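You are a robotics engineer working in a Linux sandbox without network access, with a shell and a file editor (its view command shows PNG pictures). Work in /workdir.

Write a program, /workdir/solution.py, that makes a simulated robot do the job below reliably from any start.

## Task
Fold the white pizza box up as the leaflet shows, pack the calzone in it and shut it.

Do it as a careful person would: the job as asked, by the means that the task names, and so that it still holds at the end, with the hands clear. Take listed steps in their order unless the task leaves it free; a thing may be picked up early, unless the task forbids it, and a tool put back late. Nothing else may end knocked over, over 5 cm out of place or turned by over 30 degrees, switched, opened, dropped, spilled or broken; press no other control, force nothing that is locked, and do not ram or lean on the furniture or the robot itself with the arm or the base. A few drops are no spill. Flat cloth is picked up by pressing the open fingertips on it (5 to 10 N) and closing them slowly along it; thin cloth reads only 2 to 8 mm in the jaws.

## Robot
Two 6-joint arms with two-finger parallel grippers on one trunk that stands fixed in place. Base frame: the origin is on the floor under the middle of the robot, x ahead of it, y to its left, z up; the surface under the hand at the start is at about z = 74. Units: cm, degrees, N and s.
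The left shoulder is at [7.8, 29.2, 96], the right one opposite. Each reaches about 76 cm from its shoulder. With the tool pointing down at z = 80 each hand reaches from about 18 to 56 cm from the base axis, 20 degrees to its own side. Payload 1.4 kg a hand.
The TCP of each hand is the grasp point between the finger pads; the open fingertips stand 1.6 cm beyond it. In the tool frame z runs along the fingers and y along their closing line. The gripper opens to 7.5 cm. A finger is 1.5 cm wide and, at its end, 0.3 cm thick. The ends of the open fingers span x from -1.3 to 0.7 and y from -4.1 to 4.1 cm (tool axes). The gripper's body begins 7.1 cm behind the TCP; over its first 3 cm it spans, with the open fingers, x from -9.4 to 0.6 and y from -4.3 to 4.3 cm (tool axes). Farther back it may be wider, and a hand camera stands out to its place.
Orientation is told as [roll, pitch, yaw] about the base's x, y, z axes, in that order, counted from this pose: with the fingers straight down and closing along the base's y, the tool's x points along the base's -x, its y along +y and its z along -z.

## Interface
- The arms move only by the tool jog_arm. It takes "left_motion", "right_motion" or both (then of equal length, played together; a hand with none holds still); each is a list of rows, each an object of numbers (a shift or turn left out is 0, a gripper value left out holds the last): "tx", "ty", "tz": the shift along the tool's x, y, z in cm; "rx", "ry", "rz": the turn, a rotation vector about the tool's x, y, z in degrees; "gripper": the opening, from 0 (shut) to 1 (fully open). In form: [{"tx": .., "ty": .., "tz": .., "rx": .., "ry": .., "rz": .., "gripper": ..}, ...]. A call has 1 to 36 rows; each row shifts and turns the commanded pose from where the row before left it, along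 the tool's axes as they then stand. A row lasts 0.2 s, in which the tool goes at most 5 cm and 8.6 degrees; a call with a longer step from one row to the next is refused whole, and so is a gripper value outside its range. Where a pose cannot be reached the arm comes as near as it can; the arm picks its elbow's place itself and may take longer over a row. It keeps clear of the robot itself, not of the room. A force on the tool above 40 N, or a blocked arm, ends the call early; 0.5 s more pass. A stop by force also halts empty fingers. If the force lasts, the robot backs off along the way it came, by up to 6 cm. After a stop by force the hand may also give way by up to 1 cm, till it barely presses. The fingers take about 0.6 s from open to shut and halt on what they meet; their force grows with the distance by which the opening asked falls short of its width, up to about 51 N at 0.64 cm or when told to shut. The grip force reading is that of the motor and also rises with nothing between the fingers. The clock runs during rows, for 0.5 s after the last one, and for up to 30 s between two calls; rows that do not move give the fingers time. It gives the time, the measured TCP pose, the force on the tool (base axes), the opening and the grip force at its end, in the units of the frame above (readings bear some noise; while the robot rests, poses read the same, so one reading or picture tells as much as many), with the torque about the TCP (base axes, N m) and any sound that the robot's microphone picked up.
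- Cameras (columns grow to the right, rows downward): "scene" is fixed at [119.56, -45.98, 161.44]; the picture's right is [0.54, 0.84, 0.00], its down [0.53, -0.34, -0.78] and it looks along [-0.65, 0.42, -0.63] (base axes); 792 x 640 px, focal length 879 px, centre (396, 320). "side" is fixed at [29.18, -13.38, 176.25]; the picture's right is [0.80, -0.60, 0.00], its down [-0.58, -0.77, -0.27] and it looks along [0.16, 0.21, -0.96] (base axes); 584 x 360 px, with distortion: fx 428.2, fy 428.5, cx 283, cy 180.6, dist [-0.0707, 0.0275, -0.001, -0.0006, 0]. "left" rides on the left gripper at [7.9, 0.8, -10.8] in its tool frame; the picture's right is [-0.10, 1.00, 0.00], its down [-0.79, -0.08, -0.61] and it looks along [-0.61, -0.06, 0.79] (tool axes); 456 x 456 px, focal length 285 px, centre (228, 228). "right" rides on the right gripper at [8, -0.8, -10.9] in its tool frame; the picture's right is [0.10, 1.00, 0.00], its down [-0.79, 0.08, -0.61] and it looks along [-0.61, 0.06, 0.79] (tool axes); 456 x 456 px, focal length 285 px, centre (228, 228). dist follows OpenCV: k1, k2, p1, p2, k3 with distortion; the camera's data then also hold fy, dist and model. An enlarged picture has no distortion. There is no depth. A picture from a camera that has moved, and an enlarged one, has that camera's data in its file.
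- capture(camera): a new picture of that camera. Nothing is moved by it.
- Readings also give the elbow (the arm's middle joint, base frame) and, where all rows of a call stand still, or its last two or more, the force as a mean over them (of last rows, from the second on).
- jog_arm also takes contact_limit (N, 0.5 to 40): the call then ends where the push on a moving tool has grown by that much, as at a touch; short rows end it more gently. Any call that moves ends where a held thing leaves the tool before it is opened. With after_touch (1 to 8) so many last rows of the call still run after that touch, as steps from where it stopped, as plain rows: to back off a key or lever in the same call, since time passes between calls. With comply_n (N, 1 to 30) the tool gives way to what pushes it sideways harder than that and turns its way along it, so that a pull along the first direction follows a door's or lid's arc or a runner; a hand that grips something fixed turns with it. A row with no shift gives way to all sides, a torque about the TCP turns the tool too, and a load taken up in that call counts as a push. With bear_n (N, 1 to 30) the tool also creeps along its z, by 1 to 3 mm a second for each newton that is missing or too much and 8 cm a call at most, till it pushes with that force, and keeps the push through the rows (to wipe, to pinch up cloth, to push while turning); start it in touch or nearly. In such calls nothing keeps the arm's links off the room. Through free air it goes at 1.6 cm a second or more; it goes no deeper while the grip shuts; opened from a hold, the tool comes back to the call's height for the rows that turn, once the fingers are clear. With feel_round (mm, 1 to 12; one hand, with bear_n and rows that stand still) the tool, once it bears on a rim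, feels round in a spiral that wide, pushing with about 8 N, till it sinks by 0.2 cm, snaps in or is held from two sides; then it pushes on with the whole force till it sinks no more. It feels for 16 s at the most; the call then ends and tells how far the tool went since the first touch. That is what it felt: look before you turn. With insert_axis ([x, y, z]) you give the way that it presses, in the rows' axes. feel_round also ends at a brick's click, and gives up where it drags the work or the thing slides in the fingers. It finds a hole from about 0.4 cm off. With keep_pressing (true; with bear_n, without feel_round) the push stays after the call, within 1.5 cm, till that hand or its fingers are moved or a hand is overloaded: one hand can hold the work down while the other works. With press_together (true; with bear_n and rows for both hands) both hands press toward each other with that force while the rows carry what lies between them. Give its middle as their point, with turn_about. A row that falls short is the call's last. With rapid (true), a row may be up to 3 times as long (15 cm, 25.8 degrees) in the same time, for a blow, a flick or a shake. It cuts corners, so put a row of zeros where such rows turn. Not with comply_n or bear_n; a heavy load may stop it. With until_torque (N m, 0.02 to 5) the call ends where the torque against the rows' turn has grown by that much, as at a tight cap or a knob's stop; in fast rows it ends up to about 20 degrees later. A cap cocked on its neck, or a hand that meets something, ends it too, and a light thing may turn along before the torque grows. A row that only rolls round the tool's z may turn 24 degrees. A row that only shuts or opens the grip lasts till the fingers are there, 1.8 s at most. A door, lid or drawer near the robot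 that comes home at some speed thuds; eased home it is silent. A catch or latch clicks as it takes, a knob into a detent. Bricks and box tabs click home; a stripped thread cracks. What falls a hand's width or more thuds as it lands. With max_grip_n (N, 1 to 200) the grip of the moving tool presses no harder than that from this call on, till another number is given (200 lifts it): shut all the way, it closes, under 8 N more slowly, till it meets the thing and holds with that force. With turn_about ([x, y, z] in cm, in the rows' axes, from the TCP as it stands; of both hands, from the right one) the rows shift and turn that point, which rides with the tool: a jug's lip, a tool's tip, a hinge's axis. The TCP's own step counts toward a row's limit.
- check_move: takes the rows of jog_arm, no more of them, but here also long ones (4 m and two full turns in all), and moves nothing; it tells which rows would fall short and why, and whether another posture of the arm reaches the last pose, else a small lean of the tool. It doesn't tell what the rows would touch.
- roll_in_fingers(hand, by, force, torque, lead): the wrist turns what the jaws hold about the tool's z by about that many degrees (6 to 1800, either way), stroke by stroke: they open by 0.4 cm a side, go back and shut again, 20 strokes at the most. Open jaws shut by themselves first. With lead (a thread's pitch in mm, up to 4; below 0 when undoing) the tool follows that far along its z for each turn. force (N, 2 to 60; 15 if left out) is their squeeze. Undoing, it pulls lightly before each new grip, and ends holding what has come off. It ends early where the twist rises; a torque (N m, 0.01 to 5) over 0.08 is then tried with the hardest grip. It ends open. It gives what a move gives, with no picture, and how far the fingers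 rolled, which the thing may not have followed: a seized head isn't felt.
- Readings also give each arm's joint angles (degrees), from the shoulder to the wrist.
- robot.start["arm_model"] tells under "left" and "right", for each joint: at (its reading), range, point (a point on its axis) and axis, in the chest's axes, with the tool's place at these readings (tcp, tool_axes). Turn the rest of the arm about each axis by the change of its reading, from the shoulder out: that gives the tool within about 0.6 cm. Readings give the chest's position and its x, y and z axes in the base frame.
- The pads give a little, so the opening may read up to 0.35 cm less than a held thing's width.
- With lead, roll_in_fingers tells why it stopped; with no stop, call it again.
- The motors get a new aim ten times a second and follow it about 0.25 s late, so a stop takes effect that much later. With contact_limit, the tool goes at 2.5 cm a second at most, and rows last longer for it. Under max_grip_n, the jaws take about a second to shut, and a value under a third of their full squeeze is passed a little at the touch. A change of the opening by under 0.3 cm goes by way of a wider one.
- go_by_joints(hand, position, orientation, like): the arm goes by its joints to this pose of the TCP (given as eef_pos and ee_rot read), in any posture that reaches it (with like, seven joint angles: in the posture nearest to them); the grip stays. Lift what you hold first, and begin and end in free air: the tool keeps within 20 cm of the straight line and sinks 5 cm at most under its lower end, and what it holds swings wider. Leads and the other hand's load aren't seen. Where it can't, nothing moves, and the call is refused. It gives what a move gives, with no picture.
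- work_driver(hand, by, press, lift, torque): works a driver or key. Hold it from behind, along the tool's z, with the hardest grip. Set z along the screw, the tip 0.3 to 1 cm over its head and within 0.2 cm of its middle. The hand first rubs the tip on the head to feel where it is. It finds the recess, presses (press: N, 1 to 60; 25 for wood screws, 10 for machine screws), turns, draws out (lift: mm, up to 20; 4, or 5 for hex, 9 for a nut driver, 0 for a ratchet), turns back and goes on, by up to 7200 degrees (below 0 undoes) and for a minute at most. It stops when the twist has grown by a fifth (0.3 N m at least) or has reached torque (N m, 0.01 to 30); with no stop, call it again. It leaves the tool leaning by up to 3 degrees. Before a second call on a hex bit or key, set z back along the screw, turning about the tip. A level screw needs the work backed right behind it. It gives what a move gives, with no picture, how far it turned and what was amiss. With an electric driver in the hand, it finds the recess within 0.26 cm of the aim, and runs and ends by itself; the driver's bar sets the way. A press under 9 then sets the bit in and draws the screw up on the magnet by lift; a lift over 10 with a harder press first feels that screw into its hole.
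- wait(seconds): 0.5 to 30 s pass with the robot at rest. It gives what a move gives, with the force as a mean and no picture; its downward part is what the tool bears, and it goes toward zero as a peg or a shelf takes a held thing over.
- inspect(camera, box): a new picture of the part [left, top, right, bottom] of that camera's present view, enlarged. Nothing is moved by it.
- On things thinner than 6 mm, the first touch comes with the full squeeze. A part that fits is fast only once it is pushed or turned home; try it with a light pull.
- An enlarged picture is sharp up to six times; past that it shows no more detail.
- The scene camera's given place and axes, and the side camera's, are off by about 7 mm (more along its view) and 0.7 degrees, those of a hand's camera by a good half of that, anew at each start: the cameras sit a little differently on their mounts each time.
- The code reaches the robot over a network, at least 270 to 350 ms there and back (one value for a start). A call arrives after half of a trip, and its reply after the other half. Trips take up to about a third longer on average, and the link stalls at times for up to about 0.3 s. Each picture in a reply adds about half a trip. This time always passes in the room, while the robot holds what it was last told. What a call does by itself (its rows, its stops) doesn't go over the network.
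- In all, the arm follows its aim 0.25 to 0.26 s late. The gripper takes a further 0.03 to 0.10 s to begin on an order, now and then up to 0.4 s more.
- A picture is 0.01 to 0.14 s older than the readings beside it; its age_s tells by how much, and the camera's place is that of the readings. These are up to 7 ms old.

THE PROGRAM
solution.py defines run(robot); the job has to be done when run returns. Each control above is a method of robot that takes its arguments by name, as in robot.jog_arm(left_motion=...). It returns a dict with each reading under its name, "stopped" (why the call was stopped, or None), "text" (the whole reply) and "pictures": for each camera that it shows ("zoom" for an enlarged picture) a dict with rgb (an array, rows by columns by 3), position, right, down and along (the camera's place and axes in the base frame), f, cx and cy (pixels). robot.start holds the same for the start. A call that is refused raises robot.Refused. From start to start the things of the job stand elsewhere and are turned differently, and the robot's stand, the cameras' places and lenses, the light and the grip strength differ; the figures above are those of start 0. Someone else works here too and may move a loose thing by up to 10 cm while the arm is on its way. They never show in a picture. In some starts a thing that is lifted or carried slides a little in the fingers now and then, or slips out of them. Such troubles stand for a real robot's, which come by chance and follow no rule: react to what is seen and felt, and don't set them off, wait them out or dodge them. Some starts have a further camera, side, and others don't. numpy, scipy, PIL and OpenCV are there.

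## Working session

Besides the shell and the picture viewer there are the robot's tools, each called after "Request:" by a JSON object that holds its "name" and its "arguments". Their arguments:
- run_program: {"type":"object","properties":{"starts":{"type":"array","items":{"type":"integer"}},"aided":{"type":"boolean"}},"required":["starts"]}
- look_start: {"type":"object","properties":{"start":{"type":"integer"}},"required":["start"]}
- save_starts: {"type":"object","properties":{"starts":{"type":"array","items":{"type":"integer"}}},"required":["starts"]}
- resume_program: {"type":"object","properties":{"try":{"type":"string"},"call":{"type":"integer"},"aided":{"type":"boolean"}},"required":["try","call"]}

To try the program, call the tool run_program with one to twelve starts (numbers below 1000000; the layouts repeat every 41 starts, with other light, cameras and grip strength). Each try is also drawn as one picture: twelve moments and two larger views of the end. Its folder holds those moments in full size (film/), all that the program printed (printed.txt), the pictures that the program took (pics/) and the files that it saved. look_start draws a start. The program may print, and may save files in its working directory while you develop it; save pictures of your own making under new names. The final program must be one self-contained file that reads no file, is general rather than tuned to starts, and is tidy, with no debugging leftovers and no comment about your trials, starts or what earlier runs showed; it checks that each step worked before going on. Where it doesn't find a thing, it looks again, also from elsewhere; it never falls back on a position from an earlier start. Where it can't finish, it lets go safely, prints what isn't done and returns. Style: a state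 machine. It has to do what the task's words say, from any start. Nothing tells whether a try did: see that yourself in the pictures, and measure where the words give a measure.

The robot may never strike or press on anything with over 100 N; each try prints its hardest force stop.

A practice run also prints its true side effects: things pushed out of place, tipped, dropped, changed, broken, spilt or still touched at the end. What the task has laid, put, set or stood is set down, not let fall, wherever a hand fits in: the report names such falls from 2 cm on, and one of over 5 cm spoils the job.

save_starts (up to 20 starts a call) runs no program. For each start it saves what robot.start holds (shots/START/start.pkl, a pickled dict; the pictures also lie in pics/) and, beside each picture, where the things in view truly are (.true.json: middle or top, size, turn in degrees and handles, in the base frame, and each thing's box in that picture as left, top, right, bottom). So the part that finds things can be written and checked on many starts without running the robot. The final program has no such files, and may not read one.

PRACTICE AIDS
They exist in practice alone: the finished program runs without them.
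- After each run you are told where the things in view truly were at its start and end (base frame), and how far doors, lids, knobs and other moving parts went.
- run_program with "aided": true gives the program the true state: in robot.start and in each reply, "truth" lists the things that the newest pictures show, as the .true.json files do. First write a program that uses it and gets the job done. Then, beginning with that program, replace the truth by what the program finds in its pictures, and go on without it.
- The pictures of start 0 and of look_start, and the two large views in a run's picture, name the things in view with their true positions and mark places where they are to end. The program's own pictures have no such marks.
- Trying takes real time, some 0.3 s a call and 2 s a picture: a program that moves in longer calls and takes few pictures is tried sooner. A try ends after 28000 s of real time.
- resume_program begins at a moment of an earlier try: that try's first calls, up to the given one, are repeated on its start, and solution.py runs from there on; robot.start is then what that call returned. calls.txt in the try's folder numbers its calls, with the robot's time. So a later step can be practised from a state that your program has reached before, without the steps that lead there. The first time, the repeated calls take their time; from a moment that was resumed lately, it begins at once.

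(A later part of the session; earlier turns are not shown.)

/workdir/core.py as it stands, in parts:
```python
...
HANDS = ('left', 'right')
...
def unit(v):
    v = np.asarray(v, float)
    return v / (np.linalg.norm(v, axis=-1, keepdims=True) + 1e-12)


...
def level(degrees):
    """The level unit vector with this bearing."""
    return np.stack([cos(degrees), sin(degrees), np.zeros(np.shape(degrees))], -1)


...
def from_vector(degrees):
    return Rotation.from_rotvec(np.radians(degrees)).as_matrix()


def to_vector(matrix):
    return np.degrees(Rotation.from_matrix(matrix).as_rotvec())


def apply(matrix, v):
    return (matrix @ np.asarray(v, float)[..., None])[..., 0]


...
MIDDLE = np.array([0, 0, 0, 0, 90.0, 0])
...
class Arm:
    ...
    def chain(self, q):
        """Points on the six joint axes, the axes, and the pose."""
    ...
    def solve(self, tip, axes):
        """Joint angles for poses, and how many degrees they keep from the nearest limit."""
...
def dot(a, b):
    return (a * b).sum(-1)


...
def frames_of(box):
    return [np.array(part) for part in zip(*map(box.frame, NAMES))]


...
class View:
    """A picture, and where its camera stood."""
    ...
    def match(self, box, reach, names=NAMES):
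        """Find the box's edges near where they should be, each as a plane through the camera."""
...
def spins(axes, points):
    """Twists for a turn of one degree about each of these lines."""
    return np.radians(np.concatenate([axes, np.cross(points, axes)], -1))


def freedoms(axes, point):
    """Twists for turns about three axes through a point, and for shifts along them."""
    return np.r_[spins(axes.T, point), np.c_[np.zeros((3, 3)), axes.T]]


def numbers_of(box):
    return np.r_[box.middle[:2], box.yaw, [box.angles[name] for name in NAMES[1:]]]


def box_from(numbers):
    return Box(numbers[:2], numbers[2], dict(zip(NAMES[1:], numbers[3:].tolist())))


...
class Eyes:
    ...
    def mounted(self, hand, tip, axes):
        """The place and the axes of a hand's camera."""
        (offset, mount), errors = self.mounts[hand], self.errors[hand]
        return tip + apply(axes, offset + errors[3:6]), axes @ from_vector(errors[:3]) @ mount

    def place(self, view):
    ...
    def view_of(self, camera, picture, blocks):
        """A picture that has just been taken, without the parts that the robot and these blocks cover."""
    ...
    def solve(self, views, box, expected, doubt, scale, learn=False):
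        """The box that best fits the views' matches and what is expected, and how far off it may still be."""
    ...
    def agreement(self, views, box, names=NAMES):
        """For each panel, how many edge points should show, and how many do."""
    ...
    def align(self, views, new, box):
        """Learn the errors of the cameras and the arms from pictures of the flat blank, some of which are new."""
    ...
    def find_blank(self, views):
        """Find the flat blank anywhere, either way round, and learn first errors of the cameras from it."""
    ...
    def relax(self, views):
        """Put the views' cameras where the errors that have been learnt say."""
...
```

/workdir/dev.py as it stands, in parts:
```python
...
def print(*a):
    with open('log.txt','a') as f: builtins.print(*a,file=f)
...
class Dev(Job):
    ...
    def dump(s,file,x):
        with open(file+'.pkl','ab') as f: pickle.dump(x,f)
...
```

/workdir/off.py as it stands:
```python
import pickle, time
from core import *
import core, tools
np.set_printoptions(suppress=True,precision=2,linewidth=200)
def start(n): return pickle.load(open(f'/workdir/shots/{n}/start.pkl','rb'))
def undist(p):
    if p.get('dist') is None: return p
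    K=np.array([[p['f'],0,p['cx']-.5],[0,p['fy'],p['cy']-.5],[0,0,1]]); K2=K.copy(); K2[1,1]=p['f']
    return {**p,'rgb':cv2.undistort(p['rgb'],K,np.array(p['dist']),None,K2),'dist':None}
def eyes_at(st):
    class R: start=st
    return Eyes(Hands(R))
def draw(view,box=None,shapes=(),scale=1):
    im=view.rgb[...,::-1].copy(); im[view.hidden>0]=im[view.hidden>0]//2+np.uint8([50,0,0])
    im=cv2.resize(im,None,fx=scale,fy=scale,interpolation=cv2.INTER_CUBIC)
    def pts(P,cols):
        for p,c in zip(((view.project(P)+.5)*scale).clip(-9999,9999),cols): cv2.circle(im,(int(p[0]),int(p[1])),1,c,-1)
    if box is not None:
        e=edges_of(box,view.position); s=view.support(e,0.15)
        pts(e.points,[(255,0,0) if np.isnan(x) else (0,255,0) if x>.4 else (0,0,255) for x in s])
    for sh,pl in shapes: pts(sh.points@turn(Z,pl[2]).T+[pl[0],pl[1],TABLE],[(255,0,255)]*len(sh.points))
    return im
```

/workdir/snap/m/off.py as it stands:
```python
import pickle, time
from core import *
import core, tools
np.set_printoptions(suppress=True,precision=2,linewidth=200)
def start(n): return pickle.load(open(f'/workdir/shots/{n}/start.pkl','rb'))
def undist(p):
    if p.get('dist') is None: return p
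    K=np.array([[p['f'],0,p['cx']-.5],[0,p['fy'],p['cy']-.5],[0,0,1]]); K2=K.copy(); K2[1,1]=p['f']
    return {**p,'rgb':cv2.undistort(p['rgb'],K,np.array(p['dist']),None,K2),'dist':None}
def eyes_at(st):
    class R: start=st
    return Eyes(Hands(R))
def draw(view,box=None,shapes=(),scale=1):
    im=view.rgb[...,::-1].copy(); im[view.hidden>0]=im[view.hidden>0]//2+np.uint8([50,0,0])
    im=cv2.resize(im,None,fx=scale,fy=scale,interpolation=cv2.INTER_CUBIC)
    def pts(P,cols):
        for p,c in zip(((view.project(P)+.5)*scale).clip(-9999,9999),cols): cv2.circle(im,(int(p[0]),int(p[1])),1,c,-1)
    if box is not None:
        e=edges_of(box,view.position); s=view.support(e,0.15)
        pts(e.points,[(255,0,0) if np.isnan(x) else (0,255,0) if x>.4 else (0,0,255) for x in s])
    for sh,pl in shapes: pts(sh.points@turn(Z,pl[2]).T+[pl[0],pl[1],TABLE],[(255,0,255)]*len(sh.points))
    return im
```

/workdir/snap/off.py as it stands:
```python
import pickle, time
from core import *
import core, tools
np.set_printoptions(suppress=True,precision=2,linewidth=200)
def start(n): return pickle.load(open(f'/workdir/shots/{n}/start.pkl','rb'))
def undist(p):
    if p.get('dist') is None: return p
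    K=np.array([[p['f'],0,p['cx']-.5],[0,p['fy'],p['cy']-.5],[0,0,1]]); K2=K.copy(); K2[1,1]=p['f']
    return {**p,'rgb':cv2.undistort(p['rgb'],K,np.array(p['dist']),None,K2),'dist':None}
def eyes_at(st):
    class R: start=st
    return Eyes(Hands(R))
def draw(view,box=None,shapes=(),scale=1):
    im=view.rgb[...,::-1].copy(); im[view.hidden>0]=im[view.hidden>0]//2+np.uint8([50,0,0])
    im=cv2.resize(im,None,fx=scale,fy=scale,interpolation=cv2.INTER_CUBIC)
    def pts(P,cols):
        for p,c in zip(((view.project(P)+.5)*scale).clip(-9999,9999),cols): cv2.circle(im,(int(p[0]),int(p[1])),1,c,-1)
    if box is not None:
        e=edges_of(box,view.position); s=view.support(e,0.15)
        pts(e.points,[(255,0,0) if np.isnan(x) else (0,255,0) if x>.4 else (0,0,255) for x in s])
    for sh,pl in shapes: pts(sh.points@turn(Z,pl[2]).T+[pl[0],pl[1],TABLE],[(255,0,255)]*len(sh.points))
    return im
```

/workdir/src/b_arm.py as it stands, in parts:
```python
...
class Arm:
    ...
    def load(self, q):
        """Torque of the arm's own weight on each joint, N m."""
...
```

```bash
cd /workdir && sed -n 120,161p src/b_arm.py; cat > t42.py <<'E'
# free pose of each hand view against the true box
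from replay import *
import sys
C=pickle.load(open('/tmp/cals.pkl','rb'))
out={}
keys=list(C)[int(sys.argv[1])::2]
for n in keys:
    st,a,b,true=C[n]; e=eyes_at(st)
    def mk(tp):
        t,p=tp; e.hands.reply=t['reply']; return e.view_of(t['camera'],p,t['blocks'])
    views=[mk(t) for t in a]
    box=e.find_blank(views)
    if box is None: print(n,'none'); continue
    for t in b:
        views.append(mk(t)); box=e.align(views,views[-1:],box)
    for v in views: v.match(box,0.25)
    out[n]=dict(true=true,box=numbers_of(box),errors=dict(e.errors),st=st,views=[dict(camera=v.camera,read=v.read,matches=v.matches,f=v.f,given=v.given,slack=v.slack,ag=[x.sum() for x in e.agreement([v],box)]) for v in views])
pickle.dump(out,open(f'/tmp/m{sys.argv[1]}.pkl','wb'))
E
time (python3 t42.py 0 & python3 t42.py 1; wait)
```

```text
        middles = [(points[..., 1, :] + points[..., 2, :]) / 2, (points[..., 2, :] + points[..., 3, :]) / 2,
                   points[..., 4, :], points[..., 4, :], tip + apply(axes, [-4, 0, -12.6])]
        total = 0
        for link, (mass, middle) in enumerate(zip((1.3, 0.9, 0.4, 0.4, 0.75), middles), 1):
            torque = np.sum(lines * np.cross(middle[..., None, :] - points, -0.0981 * mass * Z), -1)
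            total = total + torque * (np.arange(6) <= link)
        return total

    def error(self, q):
        """True joint angles less those that the motors read."""
        return self.offsets + self.sag * self.load(q)

    def levers(self, q, spot=FINGERTIPS):
        """How far a spot on the hand moves for a turn of each joint, cm per radian."""
        points, lines, tip, axes = self.chain(q)
        return np.cross(lines, (tip + apply(axes, spot))[..., None, :] - points)

    def give(self, q):
        """How far a force moves the fingertips, cm per N."""
        levers = self.levers(q)
        return levers.T @ (levers / STIFFNESS[:, None]) / 100

    def strain(self, q, force, spot=FINGERTIPS):
        """By how many degrees the joints give when a spot on the hand presses with this force."""
        return np.degrees(apply(self.levers(q, spot), force) / 100 / STIFFNESS)

    def told(self, q, force=NO_FORCE, spot=FINGERTIPS):
        """The joint angles to ask for, so that the arm truly stands at these and presses with this force."""
        strain = self.strain(q, force, spot)
        strain = strain / np.maximum(np.abs(strain).max(-1, keepdims=True) / MOST_STRAIN, 1)
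        return np.clip(q - self.error(q) + strain, *self.limits.T)

    def shells(self, q, gap, force=NO_FORCE):
        """The arm's balls where they truly are, and where the robot's own guard takes them to be."""
        return np.stack([self.balls(q, gap), self.balls(self.told(q, force), gap)], -3)


def arm_gap(these, those, radii=RADII):
    """The least distance between two arms' shells; leading dimensions broadcast."""
    these, those = (np.float32(shells - [30, 0, 95]) for shells in (these, those))
    squares = (these ** 2).sum(-1)[..., None] + (those ** 2).sum(-1)[..., None, :] - 2 * these @ inverse(those)
    return (np.sqrt(np.abs(squares)) - np.float32(radii[:, None] + radii)).min((-1, -2, -3))
real	8m22.003s
user	16m31.229s
sys	0m0.977s
```

```bash
cd /workdir && cat > t43.py <<'E'
from off import *
from scipy.optimize import least_squares
M={**pickle.load(open('/tmp/m0.pkl','rb')),**pickle.load(open('/tmp/m1.pkl','rb'))}
D={}
for n,m in M.items():
    e=eyes_at(m['st']); e.errors=m['errors']; e.relax([])
    tb=box_from(m['true']); fb=box_from(m['box']); axes,shifts=frames_of(tb)
    G=tb.axes@fb.axes.T
    rows=[]
    for d in m['views']:
        v=View.__new__(View); v.camera,v.read,v.given,v.slack,v.f=d['camera'],d['read'],d['given'],d['slack'],d['f']; e.place(v)
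        pos,ax=tb.middle+G@(v.position-fb.middle),G@v.axes
        pan,flat,pl,w=d['matches']
        if len(w)<35 or d['ag'][1]<0.6*d['ag'][0]: continue
        P=shifts[pan]+apply(axes[pan],flat)
        for it in range(8):
            planes=pl@ax.T; miss=dot(planes,P-pos); lines=np.c_[np.cross(P,planes),planes]
            J=-lines@freedoms(np.eye(3),pos).T
            noise=0.05+0.6*np.linalg.norm(P-pos,axis=-1)/v.f
            W=w/noise**2/(1+(miss/0.15)**2)**2
            N=J.T@(J*W[:,None]); x=np.linalg.solve(N+np.eye(6)*0.3,-J.T@(W*miss))
            ax=from_vector(x[:3])@ax; pos=pos+x[3:]
        rows.append(dict(camera=v.camera,read=v.read,pos=pos,ax=ax,N=N,given=v.given,rms=np.sqrt(np.median(miss**2))))
    D[n]=dict(rows=rows,st=m['st'],gauge=(m['box']-m['true'])[:3])
pickle.dump(D,open('/tmp/D.pkl','wb'))
for n in list(D)[:45]:
    d=D[n]; print(n,d['gauge'],len(d['rows']),end=' | ')
    for r in d['rows']:
        if r['camera'] not in HANDS: print(r['camera'][:2],to_vector(r['ax']@r['given'][1].T).round(1),(r['pos']-r['given'][0]).round(1),end=' ')
    print()
E
python3 t43.py | cut -c1-150 | head -46
```

```text
234 [ 0.67 -0.18 -0.45] 22 | sc [ 0.1  0.1 -0.8] [ 0.6 -0.5  1.1] si [-0.4 -0.4  0.1] [-1.5  1.5 -0. ] 
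231 [-0.43  1.76  3.53] 21 | sc [ 0.6 -0.6 -1.8] [-4.4 -2.8  0.4] 
226 [0.08 0.19 0.21] 22 | sc [-0.1 -0.2 -0.7] [-1.3  0.1  0.1] si [-0.   0.2 -0.1] [ 0.6 -0.7  0. ] 
213 [ 0.02 -0.02 -0.06] 21 | sc [0.3 0.1 0.6] [0.7 0.  0.5] si [0.2 0.5 0.3] [ 0.6 -0.5  0.5] 
210 [-0.07 -0.11 -0.38] 21 | sc [-0.1 -0.1 -0.3] [ 1.5 -0.1  0.3] si [-0.3 -0.1  0.1] [-0.2 -0.2 -0.3] 
207 [-0.48  1.19  1.84] 22 | sc [-0.6 -0.3  0.4] [ 0.8 -0.8  0.4] si [-0.1  0.4 -0.1] [ 0.   0.4 -0.6] 
233 [ 1.09 -0.16 -0.28] 21 | sc [-0.5  0.2  0.3] [-0.9  0.9 -0.6] si [0.3 0.4 0.1] [ 0.7 -0.3 -0.7] 
225 [-1.09  0.02  0.83] 21 | sc [ 0.2 -1.2 -0.8] [0.3 0.4 0.6] si [-0.1  0.5 -0.1] [ 1.  -0.7  0.4] 
220 [ 0.17 -0.32 -0.04] 22 | sc [ 0.2  1.  -0.1] [ 0.2 -0.2  0.3] si [-0.2  0.1  0.1] [ 0.1  0.2 -0.3] 
185 [-0.03  0.14  0.08] 22 | sc [ 0.1 -0.1  0.4] [-0.2  0.6 -0.3] si [ 0.3  0.6 -0.2] [ 0.6 -0.9 -0.3] 
182 [-0.13 -0.81 -0.97] 22 | sc [-0.5  0.4  0.1] [-0.4  0.3  1.1] si [-0.5 -0.3 -0.1] [-1.2  0.1 -1.3] 
180 [-0.33  0.44  0.23] 22 | sc [-0.1 -1.3  0.5] [ 0.5 -0.4 -0.3] si [-0.  -0.2  0.7] [-0.1 -0.2  0.3] 
175 [0.29 0.39 0.31] 22 | sc [0.3 0.5 0.2] [-1.1 -0.2  0.3] si [ 0.   0.  -0.2] [-0.2  0.2 -1.1] 
165 [0.1  0.35 0.23] 22 | sc [-0.9  0.5 -0.4] [-0.7 -2.4  1.7] si [ 0.  -0.1  0.1] [-0.7 -1.3  0. ] 
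147 [-1.5   0.44  1.51] 22 | sc [-0.4  0.6 -1.5] [-1.4  0.3 -0.2] si [-0.2 -0.4 -0.3] [ 0.6 -0.5  0.4] 
142 [-0.31  1.39  2.75] 22 | sc [ 0.3  0.2 -0.2] [-1.1  0.3  0.4] si [-0.2  0.3 -0.2] [ 0.  -1.3  0.3] 
135 [-0.32  0.26  0.7 ] 22 | sc [-0.3  0.5  0.4] [ 0.1 -0.6  1.1] si [0.1 0.4 0. ] [-0.2  0.4 -0.7] 
129 [-0.7  -0.07 -0.27] 22 | sc [ 0.1 -0.3  0.5] [-0.4 -1.1  0.4] si [-0.3 -0.  -0.1] [0.6 0.1 0.1] 
127 [-0.23  0.28  0.46] 22 | sc [-0.6 -0.3 -0.6] [ 0.4  0.3 -0.3] si [ 0.2 -0.2 -0.1] [-0.3  0.1 -0.2] 
124 [0.05 0.31 0.18] 22 | sc [ 0.1  0.  -0.4] [ 0.6 -0.2 -0.1] si [ 0.1 -0.3 -0.3] [-0.5 -0.9  0.2] 
134 [0.27 0.3  0.22] 22 | sc [-0.4 -0.2  0.2] [ 0.1 -0.1 -0.1] si [-0.  -0.2  0.3] [-0.5 -0.1 -0.1] 
63 [0.22 0.45 1.31] 22 | sc [ 0.3 -0.3 -0.7] [-0.4 -0.2 -0.3] si [-0.2 -0.   0.4] [-0.4 -0.4 -0.4] 
42 [0.08 0.27 0.16] 21 | sc [-0.1  0.2  0.6] [ 0.1 -0.7  0.2] si [ 0.4  0.3 -0.1] [-0.6 -1.3  0.7] 
232 [ 0.32 -0.79 -1.52] 21 | sc [0.4 0.2 0.1] [-0.4 -0.4 -0.9] si [ 0.4  0.6 -0.2] [ 1.1 -0.1 -0.7] 
230 [ 1.04 -0.44 -0.9 ] 22 | sc [ 0.2  0.6 -0.4] [-0.1 -0.5  0.1] si [-0.3  0.5 -0.2] [0.5 0.  0. ] 
214 [-0.6   1.07  1.47] 22 | sc [ 0.3 -0.5 -0.3] [ 0.  -0.4  0.9] si [-0.1 -0.   0.1] [ 0.9 -0.  -1.2] 
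211 [-0.81 -0.15 -0.67] 22 | sc [ 0.1 -0.9  0.4] [ 1.3 -0.6  0.1] si [-0.   0.2  0.3] [ 0.6 -0.1  0.7] 
209 [-0.22  0.46  0.61] 22 | sc [ 0.3  0.1 -0.4] [-0.3  0.3  0.7] si [-0.1  0.2  0.2] [-0.1 -0.2 -0.5] 
205 [-0.41  0.69  1.54] 21 | sc [-0.4 -0.6 -0.4] [ 0.8 -0.4 -0.3] si [ 0.1  0.6 -0.4] [ 0.4 -0.1 -1.3] 
229 [-1.38  0.43  1.63] 22 | sc [-0.1 -0.5 -0.3] [ 0.1 -1.   0.7] si [-0.1  0.1 -0.5] [ 0.5 -0.5  0.2] 
223 [-0.3  -0.64 -0.72] 22 | sc [ 0.2 -0.9  0.1] [ 0.5 -0.8 -1.8] si [ 0.1  0.1 -0.1] [0.5 0.5 0.6] 
187 [ 0.19 -0.07 -0.33] 21 | sc [-0.1 -0.2 -0.2] [ 0.5  0.1 -0.4] si [-0.1 -0.4  0.3] [-0.3 -0.2 -0.3] 
184 [-0.92  0.06  0.95] 21 | sc [-0.4 -0.  -0.2] [-0.6  0.6  0.1] si [-0.3  0.3 -0.4] [ 0.  -0.2  0.3] 
181 [-0.33 -0.33 -0.56] 19 | sc [-0.3  0.4  0.8] [0.6 0.1 0.6] si [-0.4  0.3  0.2] [ 0.1  0.3 -0.2] 
179 [ 0.12 -0.36 -0.08] 22 | sc [0.7 0.7 0.6] [0.2 0.1 0. ] si [-0.2 -0.4  0.1] [-0.8  0.3 -0.1] 
173 [-0.58  1.04  1.47] 22 | sc [-0.3 -0.1  0.1] [-0.5  0.2 -0.6] si [ 0.4 -0.4  0. ] [-0.2  1.   0.5] 
164 [-0.53  0.6   0.86] 22 | sc [ 0.1 -0.1  0.4] [ 0.7 -1.2  1.2] si [ 0.1 -0.4  0.3] [-1.2  0.1  0. ] 
145 [0.19 0.56 1.41] 22 | sc [-0.  -0.4 -0. ] [-0.2  0.8 -0.4] si [ 0.1  0.  -0.1] [-0.6 -0.5  0.1] 
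136 [-0.38  0.16 -0.  ] 19 | sc [0.2 0.  0.3] [ 0.3 -1.2  0.7] si [0.4 0.2 0. ] [ 0.8 -0.2 -0.8] 
130 [-0.15 -0.48 -1.07] 22 | sc [ 0.4 -0.1  0.2] [ 1.1 -0.4  0.1] si [-0.4  0.1 -0.1] [ 0.6 -0.6  0.3] 
128 [-0.04 -0.06 -0.46] 20 | sc [ 0.2 -0.6  0.3] [ 0.4 -0.7  0. ] si [ 0.3  0.2 -0.2] [ 1.  -0.8 -0.2] 
125 [-0.43  1.07  1.71] 21 | sc [-0.2 -0.2 -0.3] [-0.8 -1.2  0.9] si [-0.   0.8  0.1] [ 1.  -0.2 -0.2] 
123 [-0.39  0.94  1.84] 21 | sc [-0.1 -0.1 -0.4] [-0.7 -0.4 -0.3] si [-0.1 -0.1 -0.4] [ 0.9 -1.   0.2] 
94 [-0.2   0.1   0.53] 21 | sc [-0.3 -0.1  0.3] [ 0.1  1.4 -1. ] si [ 0.  -0.1  0.2] [-0.1 -0.4 -0.1] 
46 [-0.04 -0.18 -0.42] 20 | sc [ 0.2  0.7 -0. ] [ 0.6 -0.2  0.2] si [-0.1  0.1  0. ] [ 0.8 -1.3  0.9] 
```

```bash
cd /workdir && cat > t44.py <<'E'
from off import *
D=pickle.load(open('/tmp/D.pkl','rb')); D.pop('231')
data=[]
for n,d in D.items():
    e=eyes_at(d['st'])
    for h in HANDS:
        arm=e.arms[h]; rows=[]
        for r in d['rows']:
            if r['camera']!=h: continue
            pts,lines,tip,axes=arm.chain(r['read']); pos,ax=e.mounted(h,tip,axes)
            y=np.r_[to_vector(r['ax']@ax.T),r['pos']-pos]
            tw=lambda t: np.c_[np.degrees(t[:,:3]),t[:,3:]+np.cross(t[:,:3],pos)]   # twist -> (deg, cm at camera)
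            J=spins(lines,pts); load=arm.load(r['read']); q=r['read']
            out,side=level(q[0]),level(q[0]+90)
            F=dict(mount=tw(freedoms(axes,pos)),off=tw(J),sag=tw(J*load[:,None]),
                   gain=tw(J*((q-MIDDLE-[0,10,90,40,0,0])/60)[:,None]),sign=tw(J*np.tanh(load*20)[:,None]),
                   base=tw(freedoms(np.eye(3),arm.foot+Z*90)),
                   link=tw(np.c_[np.zeros((4,3)),[unit(pts[2]-pts[1]),unit(pts[3]-pts[2]),out,side]]),
                   bend=tw(spins(np.array([out,np.cross(side,unit(pts[2]-pts[1])),unit(pts[3]-pts[2])]),pts[[1,2,3]])))
            rows.append(dict(y=y,F=F,C=np.linalg.inv(r['N']+np.eye(6)*0.05),given=np.r_[to_vector(r['given'][1]@ax.T),r['given'][0]-pos],J=tw(J),q=q))
        data.append((n,h,rows))
print('given vs my kinematics',np.std([r['given'] for _,_,rows in data for r in rows],0),np.abs([r['given'] for _,_,rows in data for r in rows]).max(0))
def em(keys,its=40):
    P=None; sj=np.full(6,0.3); sl=np.full(6,0.1); mu=None
    for it in range(its):
        acc=[];ll=0;accj=[];accl=[];ms=[]
        for n,h,rows in data:
            A=np.vstack([np.vstack([r['F'][k] for k in keys]).T for r in rows]); y=np.concatenate([r['y'] for r in rows])
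            if P is None: P=np.full(A.shape[1],0.5); mu=np.zeros(A.shape[1])
            S=A@(A*P**2).T
            for i,r in enumerate(rows): S[6*i:6*i+6,6*i:6*i+6]+=r['C']+r['J'].T@(r['J']*sj[:,None]**2)+np.diag(sl**2)
            Si=np.linalg.inv(S); y=y-A@mu; a=Si@y; ll+=-0.5*y@a-0.5*np.linalg.slogdet(S)[1]
            m=P**2*(A.T@a); v=P**2-P**4*np.einsum('ij,ik,kj->j',A,Si,A); acc.append(m**2+v); ms.append(m)
            for i,r in enumerate(rows):
                b=slice(6*i,6*i+6); mj=sj**2*(r['J']@a[b]); accj.append(mj**2+sj**2-sj**4*np.diag(r['J']@Si[b,b]@r['J'].T))
                accl.append((sl**2*a[b])**2+sl**2-sl**4*np.diag(Si[b,b]))
        mu=mu+np.mean(ms,0); P=np.sqrt(np.mean(acc,0)); sj=np.sqrt(np.mean(accj,0)); sl=np.sqrt(np.mean(accl,0))
    print(keys,'ll',round(ll),'joint noise',sj,'slack',sl); i=0
    for k in keys:
        c=len(rows[0]['F'][k]); print('   ',k,'mean',mu[i:i+c],'sd',P[i:i+c]); i+=c
em(['mount','off','sag']); em(['mount','off','sag','gain','sign','base','link','bend'])
E
time python3 t44.py
```

```text
given vs my kinematics [0.11 0.11 0.11 0.1  0.1  0.05] [0.45 0.4  0.47 0.34 0.31 0.2 ]
['mount', 'off', 'sag'] ll 1803 joint noise [0.1  0.21 0.1  0.1  0.18 0.12] slack [0.12 0.1  0.08 0.83 0.07 0.07]
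    mount mean [-0.05  0.   -0.2  -0.04 -0.03  0.03] sd [0.27 0.27 0.62 0.32 0.2  0.43]
    off mean [-0.02 -0.56  0.36 -0.55  0.07 -0.3 ] sd [0.66 0.23 0.44 2.21 1.36 2.03]
    sag mean [ 0.    0.07  0.01  0.48 -0.26 -0.1 ] sd [0.5  0.01 0.05 0.09 0.34 0.49]
['mount', 'off', 'sag', 'gain', 'sign', 'base', 'link', 'bend'] ll 5027 joint noise [0.1  0.04 0.04 0.05 0.05 0.05] slack [0.05 0.04 0.04 0.03 0.03 0.03]
    mount mean [-0.02  0.   -0.24 -0.02 -0.05  0.1 ] sd [0.26 0.25 0.54 0.33 0.21 0.42]
    off mean [-0.05  0.04  0.04 -0.34 -0.14 -0.23] sd [0.28 0.16 0.12 2.26 1.46 2.13]
    sag mean [0.   0.05 0.03 0.25 0.17 0.01] sd [0.5  0.01 0.02 0.05 0.13 0.47]
    gain mean [-0.08 -0.02  0.01 -0.05 -0.19 -0.  ] sd [0.04 0.04 0.02 0.03 0.05 0.01]
    sign mean [0.   0.13 0.04 0.12 0.1  0.05] sd [0.5  0.14 0.12 0.04 0.02 0.07]
    base mean [-0.08 -0.95 -0.05 -0.04  0.02 -0.11] sd [0.14 0.25 0.28 0.94 0.31 0.15]
    link mean [ 0.05  0.06 -0.01  0.01] sd [0.03 0.02 0.03 0.02]
    bend mean [ 0.05 -0.03 -0.01] sd [0.05 0.02 0.03]
real	0m5.330s
user	0m5.308s
sys	0m0.065s
```

```bash
cd /workdir && sed -i 's/^    for k in keys:$/    globals().update(ms=np.array(ms)+mu)\n    for k in keys:/; s/^em(.*$//' t44.py && cat >> t44.py <<'E'
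em(['base','mount','off','sag','sign'],150)
print('corr L/R',[round(np.corrcoef(ms[0::2,k],ms[1::2,k])[0,1],2) for k in range(ms.shape[1])])
print('mean L',ms[0::2].mean(0));print('mean R',ms[1::2].mean(0))
for k in range(0,24,2): print(data[k][0],ms[k,:6],ms[k+1,:6],D[data[k][0]]['st']['chest position'],D[data[k][0]]['st']['chest axes'][0])
c=np.corrcoef(ms.T); 
for i in range(len(c)):
    for j in range(i):
        if abs(c[i,j])>0.45: print(i,j,round(c[i,j],2),end=' | ')
em(['base','mount','off','sag'],100)
E
time python3 t44.py 2>&1 | grep -v Warn
```

```text
  c /= stddev[:, None]
  c /= stddev[None, :]
given vs my kinematics [0.11 0.11 0.11 0.1  0.1  0.05] [0.45 0.4  0.47 0.34 0.31 0.2 ]
['base', 'mount', 'off', 'sag', 'sign'] ll 5014 joint noise [0.11 0.04 0.06 0.04 0.04 0.03] slack [0.05 0.03 0.02 0.02 0.02 0.02]
    base mean [-0.07 -0.92 -0.06  0.01  0.02 -0.12] sd [0.14 0.27 0.28 0.94 0.3  0.17]
    mount mean [-0.02  0.   -0.34 -0.02 -0.07  0.06] sd [0.26 0.26 0.46 0.33 0.22 0.42]
    off mean [-0.06 -0.03  0.22 -0.38 -0.15 -0.14] sd [0.28 0.2  0.15 2.27 1.46 2.14]
    sag mean [ 0.    0.05 -0.05  0.41  0.46 -0.02] sd [0.5  0.01 0.01 0.03 0.07 0.42]
    sign mean [0.   0.15 0.22 0.09 0.13 0.06] sd [0.5  0.12 0.15 0.04 0.01 0.04]
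corr L/R [np.float64(-0.2), np.float64(0.09), np.float64(-0.21), np.float64(-0.48), np.float64(0.06), np.float64(-0.28), np.float64(-0.03), np.float64(0.03), np.float64(0.11), np.float64(-0.27), np.float64(0.25), np.float64(-0.28), np.float64(-0.21), np.float64(-0.1), np.float64(0.19), np.float64(-0.41), np.float64(-0.23), np.float64(-0.04), np.float64(nan), np.float64(0.1), np.float64(0.03), np.float64(0.32), np.float64(-0.04), np.float64(-0.22), np.float64(nan), np.float64(-0.16), np.float64(0.19), np.float64(-0.09), np.float64(-0.04), np.float64(-0.22)]
mean L [-0.04 -0.82  0.    0.3   0.1  -0.14  0.06  0.02 -0.32 -0.05 -0.08  0.04  0.   -0.05  0.2   0.3   0.31  0.04  0.    0.05 -0.05  0.41  0.47 -0.02  0.    0.15  0.2   0.1   0.13  0.06]
mean R [-0.11 -1.02 -0.12 -0.28 -0.06 -0.1  -0.1  -0.01 -0.35  0.   -0.07  0.07 -0.12 -0.01  0.24 -1.07 -0.61 -0.32  0.    0.05 -0.05  0.41  0.46 -0.02  0.    0.16  0.24  0.09  0.13  0.06]
234 [-0.26 -0.85 -0.26 -1.23 -0.19  0.1 ] [-0.03 -0.93  0.18 -0.21  0.35 -0.18] [0.0, 0.01, 96.02] [1.0, -0.0002, 0.0]
226 [-0.09 -0.93 -0.31 -0.01 -0.09 -0.07] [-0.2  -1.29 -0.28 -0.28  0.24 -0.19] [-0.01, -0.0, 96.0] [1.0, -0.0002, 0.0]
213 [ 0.12 -1.03  0.25 -0.14  0.18  0.08] [-0.12 -0.87 -0.1  -0.07  0.1  -0.13] [0.0, 0.01, 95.99] [1.0, 0.0, 0.0]
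210 [-0.17 -0.91 -0.2  -0.31  0.04 -0.16] [-0.14 -1.17 -0.1   0.3   0.02 -0.14] [-0.02, -0.0, 96.0] [1.0, -0.0002, 0.0]
207 [ 0.12 -0.43 -0.01  1.57  0.26 -0.32] [-0.41 -1.05 -0.35 -1.08 -0.88 -0.09] [-0.01, 0.01, 95.99] [1.0, 0.0, 0.0]
233 [-0.04 -0.93  0.09 -1.14  0.12  0.01] [ 0.05 -0.8  -0.03 -0.98 -0.15 -0.  ] [0.01, -0.0, 96.0] [1.0, -0.0002, 0.0]
225 [ 0.15 -0.75  0.22  1.07  0.4  -0.24] [-0.19 -1.32 -0.27  0.04  0.14 -0.26] [0.0, 0.01, 96.01] [1.0, -0.0002, 0.0]
220 [ 0.17 -0.29  0.08 -0.15  0.33 -0.1 ] [-0.08 -0.7   0.03  0.06  0.15 -0.09] [0.02, 0.01, 96.0] [1.0, 0.0, 0.0]
185 [-0.12 -0.96 -0.3   0.02 -0.06 -0.1 ] [-0.21 -1.37 -0.24 -0.2   0.2  -0.25] [0.01, -0.01, 96.0] [1.0, -0.0002, 0.0]
182 [-0.02 -1.16 -0.14  0.03  0.1  -0.2 ] [-0.14 -0.98 -0.17  1.12  0.01 -0.26] [0.01, -0.0, 96.0] [1.0, 0.0, 0.0]
180 [-0.13 -0.64 -0.27  0.49 -0.28 -0.35] [-0.11 -0.84 -0.18  0.08 -0.43 -0.14] [-0.0, 0.01, 95.99] [1.0, 0.0, 0.0]
175 [ 0.11 -0.89  0.03 -0.12  0.02 -0.22] [-0.2  -0.96 -0.08 -0.48 -0.44  0.05] [-0.0, -0.01, 95.99] [1.0, 0.0, 0.0]
2 0 0.51 | 4 0 0.55 | 4 2 0.5 | 5 3 -0.83 | 10 8 -0.88 | 11 9 -0.47 | 12 0 0.51 | 12 2 1.0 | 12 4 0.5 | 13 1 -0.73 | 14 1 -0.56 | 15 3 0.99 | 15 5 -0.83 | 16 0 0.62 | 16 2 0.9 | 16 4 0.75 | 16 12 0.9 | 17 4 -0.55 | 19 1 -0.52 | 19 13 0.56 | 19 15 -0.47 | 20 1 -0.54 | 20 14 0.81 | 22 1 0.48 | 22 13 -0.51 | 25 1 -0.71 | 25 13 0.96 | 25 19 0.54 | 25 22 -0.46 | 26 1 -0.56 | 26 14 1.0 | 26 20 0.81 | 27 21 0.69 | 28 1 0.5 | 28 22 0.88 | 29 23 1.0 | ['base', 'mount', 'off', 'sag'] ll 4940 joint noise [0.11 0.04 0.06 0.05 0.04 0.04] slack [0.05 0.03 0.03 0.02 0.02 0.02]
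    base mean [-0.08 -0.91 -0.06  0.    0.02 -0.13] sd [0.14 0.26 0.28 0.94 0.3  0.16]
    mount mean [-0.02  0.02 -0.31 -0.02 -0.07  0.06] sd [0.26 0.26 0.47 0.33 0.22 0.42]
    off mean [-0.06  0.12  0.43 -0.36 -0.15 -0.17] sd [0.28 0.22 0.21 2.27 1.45 2.14]
    sag mean [ 0.    0.05 -0.05  0.56  1.04  0.59] sd [0.5  0.01 0.01 0.08 0.08 0.45]
real	0m9.680s
user	0m9.846s
sys	0m0.036s
```

```bash
cd /workdir && sed -i '/^em(\[/,$d' t44.py && cat >> t44.py <<'E'
em(['base','mount','off','sag'],100)
A=np.c_[np.ones(len(ms)),ms[:,15:18]]
for k in range(6):
    c=np.linalg.lstsq(A,ms[:,k],rcond=None)[0]; print(k,c,(ms[:,k]-A@c).std())
for kx,ky,kz in ((0.42,0.15,-0.05),):
  for n,h,rows in data:
    for r in rows:
        r['F']['off']=r['F']['off'].copy(); r['F']['off'][3,3:]+=[kx,0,kz]; r['F']['off'][4,4]+=ky
  em(['base','mount','off','sag'],100)
  A=np.c_[np.ones(len(ms)),ms[:,15:18]]
  for k in range(18):
    c=np.linalg.lstsq(A,ms[:,k],rcond=None)[0]; print(k,c,(ms[:,k]-A@c).std().round(2),'L-R',(ms[0::2,k].mean()-ms[1::2,k].mean()).round(2))
E
time python3 t44.py 2>&1 | grep -v Warn
```

```text
given vs my kinematics [0.11 0.11 0.11 0.1  0.1  0.05] [0.45 0.4  0.47 0.34 0.31 0.2 ]
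['base', 'mount', 'off', 'sag'] ll 4940 joint noise [0.11 0.04 0.06 0.05 0.04 0.04] slack [0.05 0.03 0.03 0.02 0.02 0.02]
    base mean [-0.08 -0.91 -0.06  0.    0.02 -0.13] sd [0.14 0.26 0.28 0.94 0.3  0.16]
    mount mean [-0.02  0.02 -0.31 -0.02 -0.07  0.06] sd [0.26 0.26 0.47 0.33 0.22 0.42]
    off mean [-0.06  0.12  0.43 -0.36 -0.15 -0.17] sd [0.28 0.22 0.21 2.27 1.45 2.14]
    sag mean [ 0.    0.05 -0.05  0.56  1.04  0.59] sd [0.5  0.01 0.01 0.08 0.08 0.45]
0 [-0.07  0.01  0.04 -0.01] 0.0889743941509371
1 [-0.9   0.    0.05 -0.  ] 0.2297373581649123
2 [-0.04 -0.01  0.12  0.01] 0.07979053291452314
3 [0.15 0.41 0.01 0.02] 0.12598919455663646
4 [ 0.03  0.01  0.15 -0.08] 0.10335136610583268
5 [-0.14 -0.05  0.01  0.  ] 0.07178912533883185
['base', 'mount', 'off', 'sag'] ll 5201 joint noise [0.11 0.04 0.07 0.05 0.04 0.04] slack [0.05 0.03 0.03 0.03 0.02 0.02]
    base mean [-0.08 -0.92 -0.06  0.15  0.04 -0.14] sd [0.14 0.25 0.27 0.08 0.18 0.05]
    mount mean [-0.02  0.02 -0.31 -0.02 -0.06  0.06] sd [0.26 0.25 0.45 0.33 0.22 0.42]
    off mean [-0.06  0.14  0.35 -0.36 -0.15 -0.17] sd [0.27 0.24 0.12 2.28 1.45 2.12]
    sag mean [ 0.    0.05 -0.03  0.56  1.05  0.64] sd [0.5  0.01 0.01 0.06 0.1  0.45]
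0 [-0.07  0.01  0.05 -0.01] 0.09 L-R 0.07
1 [-0.91  0.    0.04 -0.  ] 0.23 L-R 0.18
2 [-0.04 -0.    0.12  0.  ] 0.07 L-R 0.13
3 [ 0.15 -0.    0.    0.01] 0.05 L-R 0.02
4 [ 0.03  0.    0.01 -0.07] 0.09 L-R 0.03
5 [-0.14 -0.    0.   -0.  ] 0.02 L-R -0.0
6 [-0.01  0.02  0.    0.  ] 0.25 L-R 0.16
7 [ 0.02 -0.01  0.02 -0.01] 0.24 L-R 0.03
8 [-0.31 -0.    0.    0.04] 0.18 L-R 0.03
9 [-0.01  0.02  0.01  0.02] 0.32 L-R -0.05
10 [-0.06  0.   -0.    0.01] 0.2 L-R -0.02
11 [ 0.05 -0.02 -0.01 -0.03] 0.4 L-R -0.04
12 [-0.04 -0.    0.12  0.  ] 0.07 L-R 0.13
13 [ 0.13 -0.01 -0.03  0.01] 0.18 L-R -0.06
14 [0.35 0.   0.   0.  ] 0.08 L-R -0.05
15 [ 0.  1. -0. -0.] 0.0 L-R 1.36
16 [-0. -0.  1.  0.] 0.0 L-R 0.92
17 [-0. -0. -0.  1.] 0.0 L-R 0.38
real	0m10.725s
user	0m10.536s
sys	0m0.094s
```

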